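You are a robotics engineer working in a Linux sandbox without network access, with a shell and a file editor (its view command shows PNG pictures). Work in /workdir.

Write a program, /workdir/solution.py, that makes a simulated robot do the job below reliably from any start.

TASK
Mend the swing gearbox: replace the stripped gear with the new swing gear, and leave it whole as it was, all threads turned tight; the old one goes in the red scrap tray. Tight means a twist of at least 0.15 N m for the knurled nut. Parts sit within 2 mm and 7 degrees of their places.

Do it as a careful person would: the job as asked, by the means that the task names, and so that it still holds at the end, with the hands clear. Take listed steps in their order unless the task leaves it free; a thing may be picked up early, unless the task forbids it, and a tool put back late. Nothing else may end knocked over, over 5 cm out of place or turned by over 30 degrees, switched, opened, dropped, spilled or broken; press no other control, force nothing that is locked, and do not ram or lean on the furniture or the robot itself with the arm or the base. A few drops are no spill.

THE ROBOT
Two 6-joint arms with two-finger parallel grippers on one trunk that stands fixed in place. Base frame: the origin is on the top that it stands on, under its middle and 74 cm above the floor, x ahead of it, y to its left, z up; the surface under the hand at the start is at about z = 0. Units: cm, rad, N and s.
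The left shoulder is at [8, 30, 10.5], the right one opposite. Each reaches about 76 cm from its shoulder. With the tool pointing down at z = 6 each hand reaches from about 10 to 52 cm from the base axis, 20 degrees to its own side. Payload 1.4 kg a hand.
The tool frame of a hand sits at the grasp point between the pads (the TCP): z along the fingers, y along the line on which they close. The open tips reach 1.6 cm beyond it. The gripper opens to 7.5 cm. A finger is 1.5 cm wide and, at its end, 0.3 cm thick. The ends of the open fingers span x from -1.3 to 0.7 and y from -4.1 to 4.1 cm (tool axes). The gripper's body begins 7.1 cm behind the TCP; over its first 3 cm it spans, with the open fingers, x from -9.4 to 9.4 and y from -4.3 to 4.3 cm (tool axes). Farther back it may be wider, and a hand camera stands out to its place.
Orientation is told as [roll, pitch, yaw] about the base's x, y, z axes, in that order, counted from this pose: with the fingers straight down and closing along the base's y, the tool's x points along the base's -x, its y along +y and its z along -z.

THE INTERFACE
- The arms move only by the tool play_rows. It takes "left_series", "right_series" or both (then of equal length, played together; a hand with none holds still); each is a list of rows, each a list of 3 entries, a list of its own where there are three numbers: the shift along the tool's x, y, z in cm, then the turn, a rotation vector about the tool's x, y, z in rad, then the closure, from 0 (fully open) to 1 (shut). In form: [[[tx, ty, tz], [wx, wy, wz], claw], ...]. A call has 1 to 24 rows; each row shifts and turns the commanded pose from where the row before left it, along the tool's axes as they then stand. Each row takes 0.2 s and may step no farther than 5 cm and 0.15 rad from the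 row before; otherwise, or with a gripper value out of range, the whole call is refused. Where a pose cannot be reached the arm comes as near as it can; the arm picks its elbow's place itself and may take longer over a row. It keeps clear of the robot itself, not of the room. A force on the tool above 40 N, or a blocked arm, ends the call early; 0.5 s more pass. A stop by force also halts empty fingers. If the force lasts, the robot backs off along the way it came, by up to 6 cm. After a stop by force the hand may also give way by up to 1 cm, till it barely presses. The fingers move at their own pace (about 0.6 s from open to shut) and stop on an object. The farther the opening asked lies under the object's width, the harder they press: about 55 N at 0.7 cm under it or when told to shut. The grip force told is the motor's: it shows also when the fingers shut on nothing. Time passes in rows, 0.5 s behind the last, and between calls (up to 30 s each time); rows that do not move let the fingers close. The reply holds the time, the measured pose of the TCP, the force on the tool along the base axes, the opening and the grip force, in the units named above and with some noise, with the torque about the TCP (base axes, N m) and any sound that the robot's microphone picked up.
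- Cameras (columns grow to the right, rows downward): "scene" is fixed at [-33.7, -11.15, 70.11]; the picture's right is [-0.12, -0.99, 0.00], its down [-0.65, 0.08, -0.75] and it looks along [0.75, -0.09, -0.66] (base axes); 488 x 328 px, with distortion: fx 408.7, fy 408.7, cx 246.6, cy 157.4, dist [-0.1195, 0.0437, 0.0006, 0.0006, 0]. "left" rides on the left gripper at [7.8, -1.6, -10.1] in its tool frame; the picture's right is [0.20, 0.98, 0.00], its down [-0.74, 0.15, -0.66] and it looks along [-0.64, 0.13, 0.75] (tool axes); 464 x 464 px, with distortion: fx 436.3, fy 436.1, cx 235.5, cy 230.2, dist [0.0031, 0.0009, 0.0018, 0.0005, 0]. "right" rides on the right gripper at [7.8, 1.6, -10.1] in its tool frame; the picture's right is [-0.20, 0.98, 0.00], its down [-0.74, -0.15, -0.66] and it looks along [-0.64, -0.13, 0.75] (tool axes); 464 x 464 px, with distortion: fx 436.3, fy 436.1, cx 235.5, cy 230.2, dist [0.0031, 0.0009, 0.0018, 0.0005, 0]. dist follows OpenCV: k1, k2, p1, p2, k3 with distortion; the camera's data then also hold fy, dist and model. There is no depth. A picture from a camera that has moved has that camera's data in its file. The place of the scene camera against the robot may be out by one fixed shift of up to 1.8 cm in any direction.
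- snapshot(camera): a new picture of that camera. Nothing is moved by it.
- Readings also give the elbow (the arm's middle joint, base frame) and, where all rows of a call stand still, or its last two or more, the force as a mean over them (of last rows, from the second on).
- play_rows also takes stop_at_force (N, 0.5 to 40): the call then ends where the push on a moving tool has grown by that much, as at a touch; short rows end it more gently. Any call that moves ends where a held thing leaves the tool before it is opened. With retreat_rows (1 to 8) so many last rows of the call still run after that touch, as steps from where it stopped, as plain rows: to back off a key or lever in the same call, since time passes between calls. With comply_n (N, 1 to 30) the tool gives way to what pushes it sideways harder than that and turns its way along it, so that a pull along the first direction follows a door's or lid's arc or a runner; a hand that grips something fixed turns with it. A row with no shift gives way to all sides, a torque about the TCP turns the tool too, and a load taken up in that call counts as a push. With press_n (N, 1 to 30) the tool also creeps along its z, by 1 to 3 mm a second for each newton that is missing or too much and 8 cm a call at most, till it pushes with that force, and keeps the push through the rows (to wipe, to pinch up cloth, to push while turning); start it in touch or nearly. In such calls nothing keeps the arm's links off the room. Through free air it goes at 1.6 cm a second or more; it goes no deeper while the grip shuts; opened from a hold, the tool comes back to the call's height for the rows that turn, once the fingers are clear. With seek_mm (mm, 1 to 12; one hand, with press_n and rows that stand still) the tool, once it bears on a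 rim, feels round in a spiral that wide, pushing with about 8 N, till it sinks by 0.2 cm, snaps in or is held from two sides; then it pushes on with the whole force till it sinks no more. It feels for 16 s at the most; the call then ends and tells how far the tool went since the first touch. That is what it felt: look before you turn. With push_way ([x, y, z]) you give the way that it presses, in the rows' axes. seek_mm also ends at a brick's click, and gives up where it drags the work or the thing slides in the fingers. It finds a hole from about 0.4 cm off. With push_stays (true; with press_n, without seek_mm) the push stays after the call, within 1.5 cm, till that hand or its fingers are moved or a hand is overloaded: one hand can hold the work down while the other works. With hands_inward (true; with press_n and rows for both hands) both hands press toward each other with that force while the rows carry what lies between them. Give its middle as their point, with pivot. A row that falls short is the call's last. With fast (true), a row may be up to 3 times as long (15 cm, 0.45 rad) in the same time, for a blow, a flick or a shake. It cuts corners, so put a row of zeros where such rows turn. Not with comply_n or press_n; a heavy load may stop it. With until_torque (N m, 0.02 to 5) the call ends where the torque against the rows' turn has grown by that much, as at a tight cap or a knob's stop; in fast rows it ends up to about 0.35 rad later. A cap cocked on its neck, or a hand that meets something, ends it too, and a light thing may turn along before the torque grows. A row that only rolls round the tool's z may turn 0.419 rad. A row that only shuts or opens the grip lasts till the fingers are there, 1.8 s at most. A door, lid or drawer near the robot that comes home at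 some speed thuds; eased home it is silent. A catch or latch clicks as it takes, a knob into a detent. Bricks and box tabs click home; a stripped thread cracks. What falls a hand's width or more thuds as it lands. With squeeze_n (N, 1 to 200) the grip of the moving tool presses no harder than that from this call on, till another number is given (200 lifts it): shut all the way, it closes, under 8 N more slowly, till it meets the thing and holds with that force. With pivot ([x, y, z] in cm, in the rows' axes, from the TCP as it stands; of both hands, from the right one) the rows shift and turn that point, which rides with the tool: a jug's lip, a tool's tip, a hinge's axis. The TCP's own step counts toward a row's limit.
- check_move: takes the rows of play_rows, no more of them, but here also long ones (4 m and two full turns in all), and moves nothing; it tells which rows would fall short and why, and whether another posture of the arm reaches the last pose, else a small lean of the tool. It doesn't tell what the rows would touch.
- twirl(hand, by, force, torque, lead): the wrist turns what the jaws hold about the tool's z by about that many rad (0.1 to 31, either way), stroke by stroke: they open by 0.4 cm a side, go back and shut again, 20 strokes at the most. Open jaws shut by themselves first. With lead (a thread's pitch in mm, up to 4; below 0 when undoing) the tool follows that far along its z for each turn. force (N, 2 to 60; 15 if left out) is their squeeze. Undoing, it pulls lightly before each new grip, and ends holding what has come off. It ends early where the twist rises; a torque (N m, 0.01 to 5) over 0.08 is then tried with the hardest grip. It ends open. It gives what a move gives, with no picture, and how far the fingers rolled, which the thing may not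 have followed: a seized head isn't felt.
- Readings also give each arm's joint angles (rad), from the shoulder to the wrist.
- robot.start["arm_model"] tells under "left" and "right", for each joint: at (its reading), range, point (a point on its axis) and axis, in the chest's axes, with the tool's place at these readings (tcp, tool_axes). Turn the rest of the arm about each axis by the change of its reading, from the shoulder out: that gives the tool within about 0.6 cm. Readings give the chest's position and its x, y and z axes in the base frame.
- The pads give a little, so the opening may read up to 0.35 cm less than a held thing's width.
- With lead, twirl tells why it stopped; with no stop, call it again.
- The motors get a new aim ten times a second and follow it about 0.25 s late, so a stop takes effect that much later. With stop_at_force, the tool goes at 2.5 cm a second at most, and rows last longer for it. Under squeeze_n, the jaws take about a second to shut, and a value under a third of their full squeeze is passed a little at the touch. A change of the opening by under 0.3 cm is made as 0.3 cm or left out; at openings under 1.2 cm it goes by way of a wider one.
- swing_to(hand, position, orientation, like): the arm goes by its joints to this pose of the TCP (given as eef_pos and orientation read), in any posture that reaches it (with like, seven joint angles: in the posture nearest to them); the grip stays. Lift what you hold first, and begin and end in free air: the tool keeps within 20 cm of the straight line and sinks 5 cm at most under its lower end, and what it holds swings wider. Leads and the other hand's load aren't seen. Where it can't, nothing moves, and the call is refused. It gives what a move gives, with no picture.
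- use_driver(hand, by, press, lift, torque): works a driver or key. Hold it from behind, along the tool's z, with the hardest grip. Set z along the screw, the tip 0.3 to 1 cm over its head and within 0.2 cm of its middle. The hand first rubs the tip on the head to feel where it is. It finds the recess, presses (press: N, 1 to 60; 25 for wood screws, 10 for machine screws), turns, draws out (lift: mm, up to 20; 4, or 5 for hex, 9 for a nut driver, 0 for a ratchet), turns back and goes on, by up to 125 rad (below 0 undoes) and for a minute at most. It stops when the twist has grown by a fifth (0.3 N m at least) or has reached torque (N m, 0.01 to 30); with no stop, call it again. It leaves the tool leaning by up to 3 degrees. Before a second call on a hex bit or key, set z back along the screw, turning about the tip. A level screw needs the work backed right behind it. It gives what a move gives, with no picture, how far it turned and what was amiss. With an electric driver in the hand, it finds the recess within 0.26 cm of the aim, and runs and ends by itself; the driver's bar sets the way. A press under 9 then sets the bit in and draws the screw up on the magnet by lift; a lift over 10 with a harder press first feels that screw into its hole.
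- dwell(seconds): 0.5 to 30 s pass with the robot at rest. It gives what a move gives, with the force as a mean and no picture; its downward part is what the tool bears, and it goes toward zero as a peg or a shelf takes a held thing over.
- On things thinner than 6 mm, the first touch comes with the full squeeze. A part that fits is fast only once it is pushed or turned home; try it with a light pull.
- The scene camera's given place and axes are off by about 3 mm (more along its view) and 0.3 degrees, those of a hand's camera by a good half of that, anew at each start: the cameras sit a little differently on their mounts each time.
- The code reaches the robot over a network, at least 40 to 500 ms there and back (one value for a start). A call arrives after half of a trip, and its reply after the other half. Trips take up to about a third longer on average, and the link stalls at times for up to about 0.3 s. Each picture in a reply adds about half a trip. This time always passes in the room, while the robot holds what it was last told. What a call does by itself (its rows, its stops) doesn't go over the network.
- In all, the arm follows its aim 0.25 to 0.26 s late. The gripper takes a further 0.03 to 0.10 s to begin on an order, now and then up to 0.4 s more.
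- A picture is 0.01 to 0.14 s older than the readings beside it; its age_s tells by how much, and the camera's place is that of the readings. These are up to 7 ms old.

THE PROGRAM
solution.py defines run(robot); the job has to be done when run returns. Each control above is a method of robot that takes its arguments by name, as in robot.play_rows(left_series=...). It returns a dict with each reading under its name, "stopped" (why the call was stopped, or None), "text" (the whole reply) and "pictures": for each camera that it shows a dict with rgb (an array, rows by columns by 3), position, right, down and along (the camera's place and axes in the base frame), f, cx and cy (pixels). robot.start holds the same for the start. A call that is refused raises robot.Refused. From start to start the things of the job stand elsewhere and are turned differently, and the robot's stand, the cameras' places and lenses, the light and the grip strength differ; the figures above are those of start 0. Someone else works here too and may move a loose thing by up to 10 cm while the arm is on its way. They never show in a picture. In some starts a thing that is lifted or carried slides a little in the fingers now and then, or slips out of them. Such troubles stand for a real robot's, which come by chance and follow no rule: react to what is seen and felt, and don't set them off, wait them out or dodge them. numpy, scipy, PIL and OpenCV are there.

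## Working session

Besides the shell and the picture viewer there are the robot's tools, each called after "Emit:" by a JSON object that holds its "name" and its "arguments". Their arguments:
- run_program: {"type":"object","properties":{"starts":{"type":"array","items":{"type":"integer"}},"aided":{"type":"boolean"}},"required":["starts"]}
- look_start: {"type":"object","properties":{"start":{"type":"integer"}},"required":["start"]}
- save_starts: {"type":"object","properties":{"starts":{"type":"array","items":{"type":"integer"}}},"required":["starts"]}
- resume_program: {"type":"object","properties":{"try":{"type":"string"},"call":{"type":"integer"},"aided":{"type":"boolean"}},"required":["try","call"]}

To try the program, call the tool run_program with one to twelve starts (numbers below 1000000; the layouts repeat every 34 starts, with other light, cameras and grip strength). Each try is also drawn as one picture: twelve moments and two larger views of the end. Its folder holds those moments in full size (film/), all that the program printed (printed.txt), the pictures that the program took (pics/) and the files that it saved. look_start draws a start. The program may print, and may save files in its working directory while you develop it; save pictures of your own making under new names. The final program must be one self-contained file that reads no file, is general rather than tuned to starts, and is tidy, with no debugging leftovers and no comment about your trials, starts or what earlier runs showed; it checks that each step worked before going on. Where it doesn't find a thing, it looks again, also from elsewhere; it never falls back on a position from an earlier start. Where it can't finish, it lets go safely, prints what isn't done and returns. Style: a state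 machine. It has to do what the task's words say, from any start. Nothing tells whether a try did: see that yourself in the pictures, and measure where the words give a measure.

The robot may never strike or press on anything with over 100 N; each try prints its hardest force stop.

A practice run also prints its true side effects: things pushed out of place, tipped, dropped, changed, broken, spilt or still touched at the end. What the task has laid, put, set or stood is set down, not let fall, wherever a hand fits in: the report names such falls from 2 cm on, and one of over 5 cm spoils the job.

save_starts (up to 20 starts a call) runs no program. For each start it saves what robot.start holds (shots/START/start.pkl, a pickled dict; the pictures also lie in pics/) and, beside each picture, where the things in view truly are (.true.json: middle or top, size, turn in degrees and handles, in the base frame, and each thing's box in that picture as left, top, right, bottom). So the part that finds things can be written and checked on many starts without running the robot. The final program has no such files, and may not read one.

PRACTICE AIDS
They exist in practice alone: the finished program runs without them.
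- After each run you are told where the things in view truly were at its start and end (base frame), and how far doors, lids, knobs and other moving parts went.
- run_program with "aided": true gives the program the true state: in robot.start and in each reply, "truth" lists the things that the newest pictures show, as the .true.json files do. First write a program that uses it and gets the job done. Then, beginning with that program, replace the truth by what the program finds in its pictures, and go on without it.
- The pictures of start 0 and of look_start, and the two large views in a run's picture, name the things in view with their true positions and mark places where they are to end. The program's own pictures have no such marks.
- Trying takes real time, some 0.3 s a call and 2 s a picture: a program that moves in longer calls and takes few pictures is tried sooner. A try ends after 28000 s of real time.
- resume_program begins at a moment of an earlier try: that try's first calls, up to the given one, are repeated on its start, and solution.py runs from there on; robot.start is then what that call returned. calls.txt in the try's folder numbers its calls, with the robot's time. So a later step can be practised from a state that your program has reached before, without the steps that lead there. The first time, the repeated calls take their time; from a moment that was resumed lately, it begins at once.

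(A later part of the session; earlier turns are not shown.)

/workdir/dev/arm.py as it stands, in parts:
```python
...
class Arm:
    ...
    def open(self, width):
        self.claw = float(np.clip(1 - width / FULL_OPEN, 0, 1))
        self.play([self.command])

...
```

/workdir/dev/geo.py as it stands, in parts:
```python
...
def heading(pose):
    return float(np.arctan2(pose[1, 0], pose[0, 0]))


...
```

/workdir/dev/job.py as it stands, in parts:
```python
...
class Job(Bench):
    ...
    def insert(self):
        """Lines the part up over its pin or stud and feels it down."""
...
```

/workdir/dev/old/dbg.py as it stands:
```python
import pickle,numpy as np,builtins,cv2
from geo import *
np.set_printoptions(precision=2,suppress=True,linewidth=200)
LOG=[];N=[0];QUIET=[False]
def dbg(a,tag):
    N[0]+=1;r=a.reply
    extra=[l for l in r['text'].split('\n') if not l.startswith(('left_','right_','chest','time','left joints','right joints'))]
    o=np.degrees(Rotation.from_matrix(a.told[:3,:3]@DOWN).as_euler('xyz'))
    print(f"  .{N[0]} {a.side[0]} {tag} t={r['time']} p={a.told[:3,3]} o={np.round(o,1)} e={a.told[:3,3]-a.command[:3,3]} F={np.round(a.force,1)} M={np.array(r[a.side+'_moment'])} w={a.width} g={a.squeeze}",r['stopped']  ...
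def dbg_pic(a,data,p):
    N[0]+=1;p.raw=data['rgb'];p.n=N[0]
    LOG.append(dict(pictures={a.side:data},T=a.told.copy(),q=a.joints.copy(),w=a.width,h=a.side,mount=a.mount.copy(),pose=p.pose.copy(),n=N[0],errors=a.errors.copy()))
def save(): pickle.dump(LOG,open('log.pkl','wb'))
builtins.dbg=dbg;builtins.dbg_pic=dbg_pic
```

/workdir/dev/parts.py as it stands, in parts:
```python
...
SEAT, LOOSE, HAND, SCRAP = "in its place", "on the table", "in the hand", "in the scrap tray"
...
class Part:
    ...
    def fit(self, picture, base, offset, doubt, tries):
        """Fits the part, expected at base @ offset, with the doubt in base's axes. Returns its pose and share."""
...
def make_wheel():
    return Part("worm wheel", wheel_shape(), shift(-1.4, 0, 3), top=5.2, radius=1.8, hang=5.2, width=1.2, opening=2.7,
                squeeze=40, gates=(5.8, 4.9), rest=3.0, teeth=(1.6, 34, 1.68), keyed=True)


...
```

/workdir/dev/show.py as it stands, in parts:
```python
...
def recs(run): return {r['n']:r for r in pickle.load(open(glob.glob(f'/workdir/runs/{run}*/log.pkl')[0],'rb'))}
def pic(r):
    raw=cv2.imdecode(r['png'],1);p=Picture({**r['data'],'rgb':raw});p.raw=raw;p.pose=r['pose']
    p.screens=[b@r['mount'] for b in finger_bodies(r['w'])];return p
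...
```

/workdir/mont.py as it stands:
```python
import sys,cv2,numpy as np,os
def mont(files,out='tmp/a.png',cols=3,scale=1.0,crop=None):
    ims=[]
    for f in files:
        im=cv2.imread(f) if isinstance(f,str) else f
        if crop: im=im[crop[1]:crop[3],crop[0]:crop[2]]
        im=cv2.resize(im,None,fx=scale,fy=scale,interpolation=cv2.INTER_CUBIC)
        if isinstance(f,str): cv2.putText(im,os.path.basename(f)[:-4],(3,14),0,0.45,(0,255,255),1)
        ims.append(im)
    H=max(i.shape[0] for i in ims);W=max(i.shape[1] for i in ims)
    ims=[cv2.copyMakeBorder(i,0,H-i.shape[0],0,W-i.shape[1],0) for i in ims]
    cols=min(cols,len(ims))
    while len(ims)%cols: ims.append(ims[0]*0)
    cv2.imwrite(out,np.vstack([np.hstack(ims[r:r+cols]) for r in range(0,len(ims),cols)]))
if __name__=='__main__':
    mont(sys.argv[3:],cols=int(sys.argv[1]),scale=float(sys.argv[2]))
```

```bash
cd /workdir && cat > dev/hand.py <<'EOF'
"""in-hand fits of each carry"""
import sys,glob,re,numpy as np
for d in sorted(glob.glob(f'/workdir/runs/{sys.argv[1]}*')):
    print('##',d.split('/')[-1]);cur=[];name=None
    def flush():
        if cur:
            a=np.array(cur);j=np.flatnonzero(abs(np.diff(a[:,2:5],axis=0)).max(axis=1)>0.09) if len(a)>1 else []
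            print('  %-14s n=%2d #%d share %.2f-%.2f'%(name,len(a),a[0,0],a[:,1].min(),a[:,1].max()),a[0,2:],'->',a[-1,2:],'jumps',[int(a[k+1,0]) for k in j])
        cur.clear()
    for l in open(d+'/log.txt'):
        if l.startswith('== lift'): flush()
        m=re.match(r'\s+#(\d+) (.*) hand (\S+) \[(.*?)\] \[(.*?)\]',l)
        if m: name=m[2];cur.append([int(m[1]),float(m[3])]+[float(x) for x in (m[4]+' '+m[5]).split()])
    flush()
EOF
python3 dev/hand.py 025 | cut -c1-170
```

```text
## 025_start68
  first nut      n= 2 #149 share 0.70-0.74 [-0.15 -0.1   2.3   0.6   0.3 ] -> [-0.12 -0.08  2.31  0.7   0.3 ] jumps []
  second nut     n= 2 #295 share 0.71-0.78 [-0.04 -0.07  2.14  0.2   0.  ] -> [-0.05 -0.09  2.15  0.1   0.  ] jumps []
  cover          n= 2 #333 share 0.96-0.99 [-1.73 -0.03  2.6  -0.1  -0.  ] -> [-1.73 -0.03  2.6  -0.1  -0.  ] jumps []
  worm wheel     n= 2 #366 share 0.55-0.58 [ 0.05 -0.04  5.25 -0.2  -0.  ] -> [ 0.04 -0.03  5.26 -0.2  -0.  ] jumps []
  stripped gear  n= 3 #404 share 0.70-0.74 [ 0.17 -0.04  2.61 -0.    0.2 ] -> [ 0.16 -0.04  2.6  -0.    0.2 ] jumps []
  new gear       n=11 #460 share 0.80-0.88 [-0.03 -0.03  2.46  0.3   0.4 ] -> [-0.03 -0.03  2.47  0.3   0.3 ] jumps []
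  worm wheel     n= 5 #569 share 0.51-0.63 [-0.08 -0.02  5.06  0.2  -0.  ] -> [-0.08 -0.02  5.06  0.2  -0.1 ] jumps []
  cover          n= 8 #630 share 0.90-0.99 [-1.8  -0.03  2.57  0.   -0.2 ] -> [-1.79 -0.03  2.56 -0.   -0.2 ] jumps []
  second nut     n= 9 #703 share 0.70-0.76 [-0.06 -0.07  2.13 -0.2   0.1 ] -> [-0.06 -0.08  2.12 -0.1   0.1 ] jumps []
  first nut      n= 5 #882 share 0.71-0.77 [ 0.03 -0.03  2.17  0.2  -0.3 ] -> [ 0.14 -0.02  2.04 -2.9  -0.3 ] jumps [884]
## 025_start71
  first nut      n= 2 #133 share 0.65-0.68 [ 0.1  -0.    2.08 -1.2   1.1 ] -> [ 0.1  -0.01  2.08 -1.2   1.  ] jumps []
  second nut     n= 2 #270 share 0.67-0.67 [-0.2  -0.    2.06  0.9  -0.2 ] -> [-0.18 -0.01  2.06  1.   -0.2 ] jumps []
  cover          n= 2 #296 share 0.86-0.96 [-1.84  0.01  2.59 -0.1  -0.3 ] -> [-1.85  0.01  2.58  0.1  -0.3 ] jumps []
  worm wheel     n= 2 #330 share 0.50-0.54 [ 0.02 -0.01  5.17  0.    0.3 ] -> [ 0.02 -0.01  5.18 -0.1   0.3 ] jumps []
  stripped gear  n= 3 #368 share 0.64-0.68 [0.03 0.01 2.37 0.3  0.1 ] -> [0.03 0.01 2.37 0.4  0.1 ] jumps []
  new gear       n=14 #455 share 0.60-0.84 [  0.78   0.04   2.39 -19.1    0.3 ] -> [  0.81  -0.     2.34 -19.2    1.  ] jumps []
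  worm wheel     n=10 #573 share 0.44-0.54 [ 0.07  0.01  5.21 -0.5  -0.  ] -> [ 0.07  0.01  5.2  -0.4  -0.1 ] jumps []
  cover          n= 7 #673 share 0.80-0.90 [-1.88  0.02  2.6   0.2  -0.2 ] -> [-1.84  0.01  2.7  -2.3   0.3 ] jumps [677]
  second nut     n= 3 #741 share 0.73-0.81 [-0.04  0.03  2.07 -0.2  -0.2 ] -> [-0.04  0.03  2.06 -0.1  -0.2 ] jumps []
  first nut      n=12 #893 share 0.61-0.72 [-0.01  0.02  2.08  1.6  -0.1 ] -> [ 0.13 -0.01  2.03 -6.4   0.1 ] jumps [917]
## 025_start77
  first nut      n= 2 #148 share 0.71-0.86 [ 0.   -0.04  2.15 -0.2  -0.1 ] -> [-0.1  -0.03  2.14  7.2  -0.2 ] jumps [150]
  second nut     n= 2 #283 share 0.76-0.79 [ 0.03 -0.04  2.03 -1.7   1.1 ] -> [ 0.03 -0.02  2.03 -1.7   1.1 ] jumps []
  cover          n= 2 #315 share 0.97-0.98 [-1.73 -0.02  2.6  -0.1   0.2 ] -> [-1.73 -0.03  2.6  -0.    0.2 ] jumps []
  worm wheel     n= 2 #348 share 0.44-0.64 [ 0.02 -0.03  5.18 -0.    0.1 ] -> [ 0.02 -0.04  5.18 -0.    0.1 ] jumps []
  stripped gear  n= 4 #378 share 0.70-0.75 [ 0.   -0.02  2.42  0.   -0.1 ] -> [ 0.   -0.02  2.43  0.   -0.  ] jumps []
  new gear       n=17 #435 share 0.75-0.91 [-0.01 -0.01  2.35  0.3  -0.1 ] -> [-0.01 -0.01  2.35  0.3  -0.1 ] jumps []
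  worm wheel     n= 4 #585 share 0.47-0.69 [ 0.04 -0.01  5.28 -0.2  -0.2 ] -> [ 0.04 -0.03  5.28 -0.2  -0.1 ] jumps []
  cover          n= 6 #641 share 0.93-0.99 [-1.77 -0.03  2.61 -0.1   0.1 ] -> [-1.77 -0.03  2.61 -0.2   0.1 ] jumps []
  second nut     n= 6 #710 share 0.75-0.84 [-0.04 -0.02  2.12  0.1  -0.1 ] -> [-0.04 -0.02  2.14 -2.3  -0.2 ] jumps []
  first nut      n=12 #862 share 0.74-0.79 [-0.   -0.01  2.12  0.   -0.2 ] -> [ 0.01 -0.01  2.12  0.   -0.2 ] jumps []
## 025_start80
  first nut      n= 2 #150 share 0.74-0.75 [ 0.   -0.05  2.11 -0.5   0.  ] -> [ 0.02 -0.04  2.11 -0.3   0.  ] jumps []
  second nut     n= 2 #282 share 0.72-0.74 [-0.12 -0.01  2.13  0.2   0.4 ] -> [-0.12  0.01  2.14  0.2   0.4 ] jumps []
  cover          n= 2 #309 share 0.94-0.95 [ 1.17 -0.02  2.62  0.2  -0.2 ] -> [ 1.17 -0.02  2.62  0.3  -0.2 ] jumps []
  worm wheel     n= 2 #350 share 0.64-0.67 [-0.02 -0.02  5.18 -0.1   0.1 ] -> [-0.02 -0.01  5.18 -0.1   0.1 ] jumps []
  stripped gear  n= 3 #387 share 0.70-0.75 [-0.04 -0.01  2.49  0.6  -0.1 ] -> [-0.03 -0.02  2.48  0.4   0.1 ] jumps []
  new gear       n=15 #437 share 0.83-0.88 [-0.03 -0.01  2.38  0.2   0.2 ] -> [-0.04  0.    2.39  0.2   0.  ] jumps []
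  worm wheel     n= 9 #566 share 0.61-0.68 [-0.04 -0.03  5.06  0.   -0.1 ] -> [-0.04 -0.02  5.06  0.   -0.2 ] jumps []
  cover          n= 8 #657 share 0.93-0.96 [ 1.23 -0.02  2.62 -0.2   0.  ] -> [ 1.23 -0.02  2.62 -0.3  -0.2 ] jumps []
  second nut     n= 3 #728 share 0.68-0.74 [-0.08 -0.03  1.96 -0.1   0.  ] -> [-0.07 -0.04  1.96 -0.1   0.  ] jumps []
  first nut      n=30 #862 share 0.71-0.77 [-0.03  0.02  1.98  0.1   0.2 ] -> [ 0.06  0.01  1.88 -3.1   0.3 ] jumps [864]
## 025_start83
  first nut      n= 2 #138 share 0.73-0.84 [ 0.04 -0.04  2.14  0.5  -0.  ] -> [ 0.04 -0.04  2.15  0.5  -0.  ] jumps []
  second nut     n= 5 #263 share 0.65-0.83 [-0.14 -0.06  2.13  0.6   0.5 ] -> [-0.13 -0.03  2.13  0.8   0.5 ] jumps []
  cover          n= 2 #294 share 0.89-0.93 [-1.83 -0.02  2.56 -0.    0.2 ] -> [-1.83 -0.03  2.57 -0.    0.2 ] jumps []
  worm wheel     n= 2 #324 share 0.64-0.64 [ 0.03 -0.01  5.19 -0.2   0.2 ] -> [ 0.02 -0.01  5.21 -0.2   0.2 ] jumps []
  stripped gear  n= 3 #356 share 0.66-0.69 [-0.06 -0.03  2.32  0.4   0.1 ] -> [-0.05 -0.03  2.32  0.3   0.1 ] jumps []
  new gear       n= 7 #393 share 0.82-0.88 [-0.02 -0.02  2.45  0.3  -0.3 ] -> [-0.01 -0.02  2.44  0.3  -0.2 ] jumps []
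  worm wheel     n= 4 #467 share 0.49-0.64 [ 0.01 -0.02  5.04  0.1  -0.2 ] -> [ 0.01 -0.03  5.05  0.1  -0.1 ] jumps []
  cover          n= 9 #519 share 0.87-0.96 [-1.78 -0.02  2.58 -0.3   0.  ] -> [-1.77 -0.02  2.58 -0.3   0.1 ] jumps []
  second nut     n= 7 #604 share 0.69-0.78 [-0.27  0.02  2.64 -0.   -0.4 ] -> [-0.27  0.03  2.64 -0.1  -0.4 ] jumps []
  first nut      n=11 #771 share 0.68-0.80 [-0.07 -0.01  1.98  0.5  -0.  ] -> [ 0.05 -0.01  1.86 -3.4  -0.  ] jumps [773]
## 025_start86
  first nut      n= 2 #146 share 0.60-0.66 [-0.13 -0.02  2.2   0.7   0.3 ] -> [-0.14 -0.05  2.2   0.6   0.3 ] jumps []
  second nut     n= 2 #287 share 0.48-0.67 [-0.3  -0.09  2.45  0.9   1.2 ] -> [-0.3  -0.1   2.45  0.9   1.2 ] jumps []
  cover          n= 2 #317 share 0.89-0.91 [-1.91 -0.01  2.52 -0.1   0.1 ] -> [-1.92 -0.01  2.53  0.    0.  ] jumps []
  worm wheel     n= 2 #348 share 0.47-0.58 [-0.04 -0.02  5.13  0.1   0.  ] -> [-0.04 -0.02  5.14  0.2   0.  ] jumps []
  stripped gear  n= 3 #380 share 0.67-0.71 [-0.09 -0.02  2.38  0.4  -0.  ] -> [-0.09 -0.03  2.39  0.4   0.1 ] jumps []
  new gear       n= 8 #428 share 0.73-0.84 [ 1.03e+00 -2.00e-02  2.10e+00 -2.41e+01  1.00e-01] -> [ 1.04e+00 -2.00e-02  2.08e+00 -2.41e+01  2.00e-01] jumps []
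  worm wheel     n= 9 #515 share 0.46-0.62 [ 0.03 -0.04  5.14  0.1   0.1 ] -> [ 0.03 -0.02  5.14  0.1  -0.  ] jumps []
  cover          n= 8 #604 share 0.85-0.96 [-1.82 -0.02  2.58  0.1   0.1 ] -> [-1.81 -0.01  2.58 -0.    0.1 ] jumps []
  second nut     n= 5 #676 share 0.62-0.84 [-0.04 -0.06  1.77  4.    0.3 ] -> [-0.04 -0.05  1.77  4.    0.3 ] jumps []
  first nut      n= 8 #842 share 0.62-0.76 [-0.08  0.01  2.12  0.3   0.1 ] -> [ 0.   -0.01  2.06 -2.9   0.4 ] jumps [852]
```

```bash
cd /workdir && awk '/== lift second nut/{f=1} /== approach cover/{f=0; if(n++==0) exit} f' runs/025_start83/log.txt | cut -c1-190 | head -70; python3 dev/show.py 025_start83 263 266 269 272 283 285
```

```text
== lift second nut (call 261, t=360.6)
    .262 r1  t=361.3 p=[ 23.85 -11.76   9.96] s=[116.   3.   0.] e=[ 0.04 -0.05 -0.4 ] F=[ 1.  1. -0.] Mz=-0.03 w=2.15 g=22.6 
== deliver second nut (call 262, t=361.3)
  #263 second nut hand 0.68 [-0.14 -0.06  2.13] [0.6 0.5] 69
== put_aside second nut (call 263, t=361.3)
spot [23. -5.  0.] [-0.08 -0.64  0.48]
    .264 r22  t=366.6 p=[23.65 -3.51  5.66] s=[-2.  3.  1.] e=[-0.14  0.2   0.11] F=[-0. -0. -1.] Mz=0.02 w=2.15 g=23.0 
  #265 second nut hand 0.83 [-0.13 -0.04  2.13] [0.8 0.5] 69
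TROUBLE the place for the second nut is no longer bare
== recover second nut (call 265, t=366.6)
    .266 r1  t=367.6 p=[23.57 -3.41  5.67] s=[-2.  3.  1.] e=[-0.08  0.1   0.01] F=[-0. -1. -1.] Mz=0.03 w=2.15 g=23.6 
    .267 r3  t=368.8 p=[23.58 -3.44  6.51] s=[-2.  3.  1.] e=[ 0.01 -0.03 -0.36] F=[-0. -1. -0.] Mz=0.02 w=2.15 g=23.1 
    .268 r3  t=370.0 p=[23.57 -3.39  7.72] s=[-2.  3.  1.] e=[-0.01  0.05  0.01] F=[ 0.  1. -2.] Mz=-0.01 w=2.15 g=22.8 
    .269 r3  t=371.2 p=[23.61 -3.36  8.92] s=[-2.  3.  1.] e=[ 0.04  0.03 -0.  ] F=[ 1.  0. -2.] Mz=0.0 w=2.15 g=23.3 
    .270 r3  t=372.4 p=[23.58 -3.37 10.17] s=[-2.  3.  1.] e=[-0.03 -0.01  0.05] F=[ 0. -0. -0.] Mz=0.0 w=2.15 g=23.0 
    .271 r10  t=375.0 p=[ 20.92 -21.09  14.39] s=[-2.  4.  0.] e=[-0.02  0.13  0.16] F=[0. 1. 0.] Mz=0.01 w=2.15 g=22.4 
  #272 second nut hand 0.65 [-0.13 -0.03  2.15] [0.7 0.5] 69
  #272 box 0.93/205 d=[ 0.33  0.09 -0.04] [ 0.2 -0.4 -0.1] z=-0.02 tilt=0.3 
== deliver second nut (call 272, t=375.0)
  #273 second nut hand 0.66 [-0.13 -0.03  2.15] [0.7 0.5] 69
== put_aside second nut (call 273, t=375.0)
spot [23. -6.  0.] [-0.02 -0.66  0.46]
    .274 r11  t=378.5 p=[23.82 -4.67  5.87] s=[-2.  3.  1.] e=[-0.05  0.06  0.31] F=[ 1.  1. -1.] Mz=0.0 w=2.15 g=23.3 
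  #275 second nut hand 0.83 [-0.13 -0.03  2.13] [0.8 0.5] 69
    .276 r3  t=379.9 p=[23.83 -4.58  3.53] s=[-2.  3.  1.] e=[-0.03  0.15  0.5 ] F=[-1. -0. -0.] Mz=-0.02 w=2.15 g=23.0 
    .277 r1  t=380.6 p=[23.8  -4.69  3.03] s=[-1.  3.  1.] e=[-0.08  0.16  0.4 ] F=[ 1. -0.  0.] Mz=0.03 w=2.15 g=22.9 
    .278 r2  t=381.6 p=[23.85 -4.68  2.86] s=[-1.  3.  1.] e=[-0.07  0.19  0.53] F=[ 1. -0. -1.] Mz=-0.05 w=2.15 g=22.7 
    .279 r1  t=382.6 p=[23.89 -4.73  2.7 ] s=[-1.  2.  1.] e=[-0.03  0.14  0.37] F=[-1. -0.  0.] Mz=-0.04 w=3.14 g=0.0 
    .280 r3  t=383.8 p=[23.83 -4.83  4.49] s=[-1.  2.  1.] e=[-0.09  0.04  0.13] F=[-1.  0. -1.] Mz=-0.03 w=3.14 g=0.0 
  #281 second nut table 0.52 [22.71 -6.27  0.82] [ 0. -0.] 166
== next_step second nut (call 281, t=383.8)
```

View /workdir/tmp/a.png

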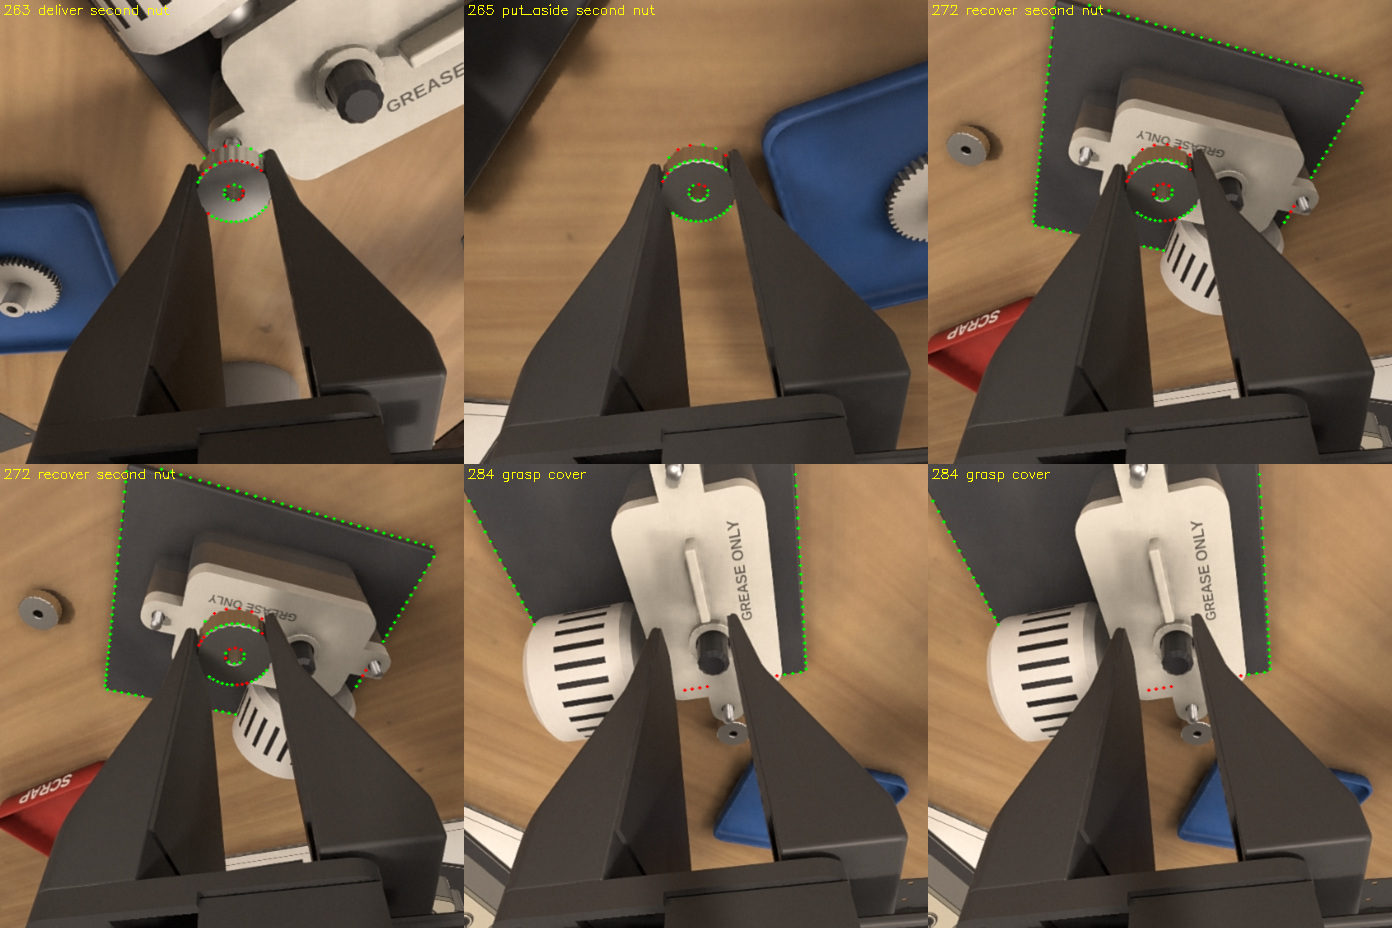

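```bash
cd /workdir && cat > dev/t26.py <<'EOF'
import sys,glob,re,numpy as np
np.set_printoptions(precision=2,suppress=True,linewidth=200)
for d in sorted(glob.glob('/workdir/runs/025*')):
    rows=[];prev=None
    for l in open(d+'/log.txt'):
        m=re.match(r'\s+\.(\d+) ([lr])(\d+) (\{.*\})? ?t=\S+ p=\[(.*?)\] s=\[(.*?)\] e=\[(.*?)\] F=\[(.*?)\]',l)
        if not m: continue
        p=np.array(m[5].split(),float);e=np.array(m[7].split(),float)
        r=np.hypot(p[0]-6,p[1]-(30 if m[2]=='l' else -30))
        if prev is not None: rows.append((int(m[1]),r,p[2]-prev[0][2],(p[2]-e[2])-(prev[0][2]-prev[1][2]),e[2],float(m[8].split()[2]),p[2]))
        prev=(p,e)
    a=np.array(rows);dn=a[(a[:,3]<-0.2)&(a[:,2]<0.6*a[:,3])];up=a[(a[:,3]>0.2)&(a[:,2]>0.6*a[:,3])]
    print(d[-7:])
    for lo,hi in((0,22),(22,28),(28,34),(34,42),(42,60)):
        s=dn[(dn[:,1]>=lo)&(dn[:,1]<hi)];u=up[(up[:,1]>=lo)&(up[:,1]<hi)]
        if len(s)>2 and len(u): print('  r',lo,hi,'n',len(s),'down lag 50/90/max',np.percentile(s[:,4],[50,90,100]),'up',np.percentile(u[:,4],[50,10,0]),'slack %.2f'%(0.3+0.007*s[:,1].mean()))
EOF
python3 dev/t26.py; awk '/== insert new gear/{f=1} /^proud/{if(f&&n++==0) exit} f' runs/025_start83/log.txt | grep "^    \." | tail -12 | cut -c1-150
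```

```text
start68
  r 0 22 n 25 down lag 50/90/max [0.21 0.29 0.32] up [ 0.02 -0.2  -0.26] slack 0.43
  r 22 28 n 165 down lag 50/90/max [0.19 0.34 0.43] up [-0.09 -0.21 -0.37] slack 0.49
  r 28 34 n 13 down lag 50/90/max [0.29 0.4  0.46] up [-0.06 -0.21 -0.25] slack 0.52
  r 34 42 n 6 down lag 50/90/max [0.29 0.36 0.38] up [ 0.05 -0.17 -0.23] slack 0.56
  r 42 60 n 3 down lag 50/90/max [-0.27  0.07  0.15] up [0.19 0.19 0.19] slack 0.62
start71
  r 0 22 n 13 down lag 50/90/max [0.21 0.29 0.36] up [-0.04 -0.07 -0.09] slack 0.43
  r 22 28 n 34 down lag 50/90/max [0.11 0.32 0.35] up [-0.11 -0.18 -0.19] slack 0.48
  r 28 34 n 134 down lag 50/90/max [0.15 0.42 0.71] up [-0.08 -0.29 -0.91] slack 0.53
  r 34 42 n 41 down lag 50/90/max [0.02 0.13 0.37] up [-0.24 -0.39 -0.47] slack 0.54
  r 42 60 n 7 down lag 50/90/max [-0.48  0.79  1.16] up [-0.12 -0.7  -0.91] slack 0.65
start77
  r 0 22 n 13 down lag 50/90/max [0.11 0.18 0.23] up [-0.02 -0.14 -0.18] slack 0.43
  r 22 28 n 107 down lag 50/90/max [0.1  0.19 0.28] up [-0.17 -0.25 -0.34] slack 0.47
  r 28 34 n 50 down lag 50/90/max [0.2  0.29 0.36] up [-0.19 -0.34 -0.43] slack 0.51
  r 34 42 n 12 down lag 50/90/max [0.2  0.29 0.31] up [-0.04 -0.09 -0.1 ] slack 0.57
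  r 42 60 n 11 down lag 50/90/max [-0.02  0.29  0.43] up [0.23 0.17 0.15] slack 0.61
start80
  r 22 28 n 70 down lag 50/90/max [0.1  0.21 0.29] up [-0.18 -0.32 -0.41] slack 0.48
  r 28 34 n 98 down lag 50/90/max [0.1  0.24 0.33] up [-0.19 -0.35 -0.39] slack 0.51
  r 34 42 n 10 down lag 50/90/max [0.08 0.21 0.24] up [ 0.04 -0.22 -0.29] slack 0.56
  r 42 60 n 11 down lag 50/90/max [-0.16  0.09  0.32] up [-0.06 -0.2  -0.22] slack 0.62
start83
  r 0 22 n 98 down lag 50/90/max [0.17 0.28 0.36] up [-0.03 -0.14 -0.17] slack 0.45
  r 22 28 n 75 down lag 50/90/max [0.17 0.26 0.36] up [-0.11 -0.24 -0.4 ] slack 0.47
  r 28 34 n 11 down lag 50/90/max [0.31 0.4  0.5 ] up [ 0.01 -0.24 -0.36] slack 0.52
  r 34 42 n 18 down lag 50/90/max [0.36 0.52 0.54] up [-0.25 -0.31 -0.34] slack 0.56
  r 42 60 n 4 down lag 50/90/max [-0.38  0.04  0.22] up [0.33 0.33 0.33] slack 0.62
start86
  r 0 22 n 43 down lag 50/90/max [0.09 0.21 0.28] up [-0.05 -0.11 -0.14] slack 0.45
  r 22 28 n 86 down lag 50/90/max [0.11 0.23 0.31] up [-0.06 -0.21 -0.24] slack 0.47
  r 28 34 n 56 down lag 50/90/max [0.14 0.23 0.35] up [-0.17 -0.24 -0.26] slack 0.50
  r 34 42 n 25 down lag 50/90/max [0.26 0.38 0.46] up [-0.24 -0.38 -0.39] slack 0.57
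  r 42 60 n 6 down lag 50/90/max [-0.04  0.25  0.33] up [ 0.06 -0.19 -0.25] slack 0.69
    .427 r1  t=532.0 p=[ 24.73 -19.28   7.45] s=[18.  4. -0.] e=[-0.25  0.    0.16] F=[-0.  1. -1.] Mz=-0.01 w=1.25 g=35.5 
    .429 r1  t=533.0 p=[ 24.72 -19.3    7.42] s=[18.  3. -0.] e=[-0.23 -0.02  0.18] F=[-1. -1.  0.] Mz=0.02 w=1.25 g=35.9 
    .430 r1  t=533.8 p=[ 24.74 -19.27   7.36] s=[18.  4. -0.] e=[-0.18 -0.01  0.15] F=[-0.  0.  0.] Mz=0.03 w=1.25 g=35.1 
    .431 r1  t=534.6 p=[ 24.68 -19.3    7.37] s=[18.  3. -0.] e=[-0.19 -0.03  0.14] F=[-2. -2. -2.] Mz=0.0 w=1.25 g=35.3 
    .433 r2  t=535.9 p=[ 24.66 -19.19   7.14] s=[18.  3. -0.] e=[-0.2   0.05  0.21] F=[ 0.  0. -1.] Mz=0.0 w=1.25 g=35.0 
    .434 r2  t=536.9 p=[ 24.66 -19.3    6.92] s=[18.  3. -0.] e=[-0.19 -0.03  0.29] F=[-0.  0.  1.] Mz=-0.03 w=1.25 g=35.2 
    .435 r2  t=537.9 p=[ 24.64 -19.2    6.56] s=[18.  3. -0.] e=[-0.2   0.03  0.23] F=[0. 0. 1.] Mz=0.02 w=1.25 g=35.6 
    .436 r2  t=538.9 p=[ 24.65 -19.25   6.34] s=[18.  3. -0.] e=[-0.2   0.01  0.31] F=[ 0. -0.  0.] Mz=0.0 w=1.25 g=36.0 
    .437 r2  t=539.9 p=[ 24.65 -19.21   6.01] s=[18.  3. -0.] e=[-0.2   0.04  0.29] F=[ 0. -0.  0.] Mz=0.05 w=1.25 g=35.3 
    .438 r2  t=540.9 p=[ 24.62 -19.31   5.64] s=[18.  3. -0.] e=[-0.23 -0.04  0.22] F=[-0.  0. -0.] Mz=-0.01 w=1.25 g=35.9 
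    .439 r2  t=541.9 p=[ 24.66 -19.27   5.55] s=[18.  3. -0.] e=[-0.21 -0.04  0.43] F=[-1. -1.  3.] Mz=-0.01 w=1.25 g=35.3 
    .440 r2  t=542.9 p=[ 24.66 -19.25   5.53] s=[18.  3. -0.] e=[-0.2  -0.04  0.71] F=[-0. -0.  5.] Mz=-0.01 w=1.25 g=35.6 
```

```bash
cd /workdir && for r in 68 71 77 80 83 86; do echo "## $r"; grep " table [0-9]" runs/025_start$r/log.txt | python3 -c "
import sys,re
d={}
for l in sys.stdin:
    m=re.match(r'\s+#(\d+) (.*) table (\S+) \[(.*?)\]',l);d.setdefault(m[2],[]).append('%s(%s)'%('%.2f'%float(m[4].split()[2]),m[3][1:]))
for k,v in d.items(): print('  ',k,*v[:10])
"; done
```

```text
## 68
   first nut -0.14(.78) -0.15(.70) -0.15(.77) -0.15(.76) -0.14(.69)
   second nut -0.12(.80) -0.13(.69) -0.13(.72) -0.13(.78) -0.13(.70)
   cover -0.06(.90) -0.13(.95) -0.11(.93) -0.08(.88) -0.07(.87)
   worm wheel 0.10(.62) 0.08(.60) 0.06(.57) 0.08(.61) 0.10(.62) 0.09(.62)
   new gear 0.57(.92) 0.85(.92) 0.89(.88) 0.86(.85) 0.84(.85) 0.87(.83)
## 71
   first nut 0.02(.67) 0.03(.55) 0.03(.61) 0.03(.58) 0.02(.69)
   second nut -0.07(.66) -0.07(.67) -0.07(.73) -0.07(.63) -0.08(.75)
   cover 0.03(.90) 0.01(.90) 0.01(.92) 0.03(.87) 0.01(.87) 0.03(.88) 0.02(.87)
   worm wheel -0.11(.59) -0.09(.60) -0.05(.59) -0.03(.58) -0.01(.64)
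   new gear 0.52(.91) 0.59(.12) 0.64(.91) 0.77(.86) 0.73(.89) 0.73(.88) 0.70(.89) 0.75(.86) 0.68(.89) 0.65(.88)
## 77
   first nut -0.18(.76) -0.20(.73) -0.19(.80) -0.20(.76) -0.21(.74)
   second nut -0.19(.78) -0.19(.75) -0.19(.81) -0.18(.74) -0.18(.74) -0.17(.72)
   cover -0.26(.92) -0.34(.85) -0.29(.94) -0.18(.92) -0.23(.89)
   worm wheel -0.12(.67) -0.15(.64) -0.09(.60) -0.09(.66) -0.05(.71)
   new gear 0.76(.91) 0.91(.94) 0.93(.90) 0.94(.87) 0.95(.87) 0.93(.87)
## 80
   first nut -0.13(.68) -0.14(.69) -0.14(.81) -0.13(.75) -0.14(.70)
   second nut -0.22(.69) -0.22(.73) -0.22(.73) -0.22(.69) -0.22(.71)
   cover -0.00(.93) -0.08(.92) -0.07(.95) -0.07(.93) -0.07(.93)
   worm wheel -0.09(.68) -0.12(.64) -0.15(.66) -0.17(.69) -0.11(.72)
   new gear 0.97(.93) 1.14(.91) 1.20(.86) 1.15(.83) 1.17(.84)
## 83
   first nut -0.06(.71) -0.07(.78) -0.07(.79) -0.07(.72) -0.07(.72)
   second nut 0.82(.52) 0.81(.67) 0.81(.59) 0.80(.48) 0.79(.48) 0.79(.46)
   cover 0.00(.83) 0.01(.91) 0.01(.87) 0.01(.85) 0.04(.85)
   worm wheel 0.06(.66) -0.03(.62) 0.02(.62) 0.01(.69) 0.06(.70)
   new gear 0.66(.92) 0.85(.92) 0.86(.86) 0.83(.86)
## 86
   first nut -0.16(.63) -0.17(.56) -0.17(.00) -0.17(.62) -0.17(.58) -0.16(.62) -0.16(.62)
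   second nut -0.55(.69) -0.52(.80) -0.52(.60) -0.52(.54) -0.52(.60)
   cover -0.09(.80) -0.10(.88) -0.08(.80) -0.09(.80) -0.06(.77)
   worm wheel 0.20(.68) 0.18(.66) 0.19(.60) 0.28(.67) 0.33(.71)
   new gear 0.57(.90) 0.77(.89) 0.79(.91) 0.79(.89)
```

```bash
cd /workdir && cat > dev/t27.py <<'EOF'
import sys;sys.path.insert(0,'/workdir/dev')
from show import *
for run in (68,71,77,80,83,86):
    R=recs(f'025_start{run}');out=[]
    for n,r in R.items():
        if r['state']=='grasp worm wheel' and r['fits'] and r['fits'][0][0]=='box' and any(q[0]=='worm wheel' and q[1]==SEAT for q in r['fits'][0][2]):
            p=pic(r);w=make_wheel();box=r['fits'][0][1]
            seen,share=w.fit(p,box@w.seat,np.eye(4),[.03,.03,.1,.006,.006,.02],3)
            out.append('%.1f(%.2f)'%(np.degrees(heading(inv(box)@seen)),share))
    print(run,*out)
EOF
python3 dev/t27.py; grep -h -A8 "new swing" shots/0/pics/000_scene.true.json | head -30; python3 dev/show.py 025_start83 320 345 352 425 465 480 -p
```

```text
68 3.4(0.64) 3.4(0.66) 3.4(0.69)
71 3.3(0.52) 3.4(0.52) -6.2(0.46) -6.2(0.47)
77 3.3(0.49) 3.3(0.52) -6.3(0.50)
80 3.4(0.65) 3.4(0.65) 3.5(0.67) 3.5(0.71)
83 3.4(0.63) 3.5(0.66) 3.6(0.70)
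86 3.4(0.57) 3.5(0.59) 3.3(0.57) 3.4(0.51)
{"time_s": 0.0, "things": [{"name": "swing gear case", "centre": [31.4, -14.9, 3.8], "size": [17.0, 15.0, 7.6], "yaw": -57.0, "tilt": 0, "foot_top_z": [0.0, 7.6], "box": [185, 165, 282, 238]}, {"name": "new swing gear", "centre": [17.6, 5.2, 1.5], "size": [4.4, 4.4, 2.2], "yaw": -41.0, "tilt": 0, "foot_top_z": [0.4, 2.6], "box": [131, 246, 154, 266]}, {"name": "worm wheel", "centre": [28.3, -15.3, 5.6], "size": [3.4, 3.4, 5.2], "yaw": -57.0, "tilt": 0, "foot_top_z": [3.0, 8.2], "box": [232, 183, 239, 192]}, {"name": "gearbox cover", "centre": [29.1, -16.5, 6.5], "size": [12.8, 5.6, 2.1], "yaw": -57.0, "tilt": 0, "foot_top_z": [5.4, 7.5], "box": [217, 173, 264, 207]}, {"name": "knurled nut", "centre": [26.0, -11.8, 7.0], "size": [2.3, 2.2, 1.4], "yaw": -57.0, "tilt": 0, "foot_top_z": [6.3, 7.7], "box": [214, 191, 226, 202]}, {"name": "knurled nut", "centre": [32.1, -21.2, 7.0], "size": [2.3, 2.2, 1.4], "yaw": -57.0, "tilt": 0, "foot_top_z": [6.3, 7.7], "box": [255, 168, 265, 178]}, {"name": "scrap", "top": [52.8, -29.3, 0.4], "size": [12.4, 11.4], "yaw": -10.0}, {"name": "red scrap tray", "centre": [52.8, -29.3, 1.2], "size": [13.0, 12.0, 2.4], "yaw": -10.0, "tilt": 0, "foot_top_z": [0.0, 2.4], "box": [255, 118, 300, 154]}, {"name": "gearbox leaflet", "centre": [54.9, 7.1, 13.3], "size": [42.0, 19.3, 26.5], "yaw": -39.0, "tilt": 0, "foot_top_z": [0.0, 26.5], "box": [37, 20, 217, 208]}, {"name": "blue spares tray", "centre": [17.6, 5.2, 0.6], "size": [13.0, 12.0, 1.2], "yaw": -41.0, "tilt": 0, "foot_top_z": [0.0, 1.2], "box": [120, 223, 183, 284]}]}
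```

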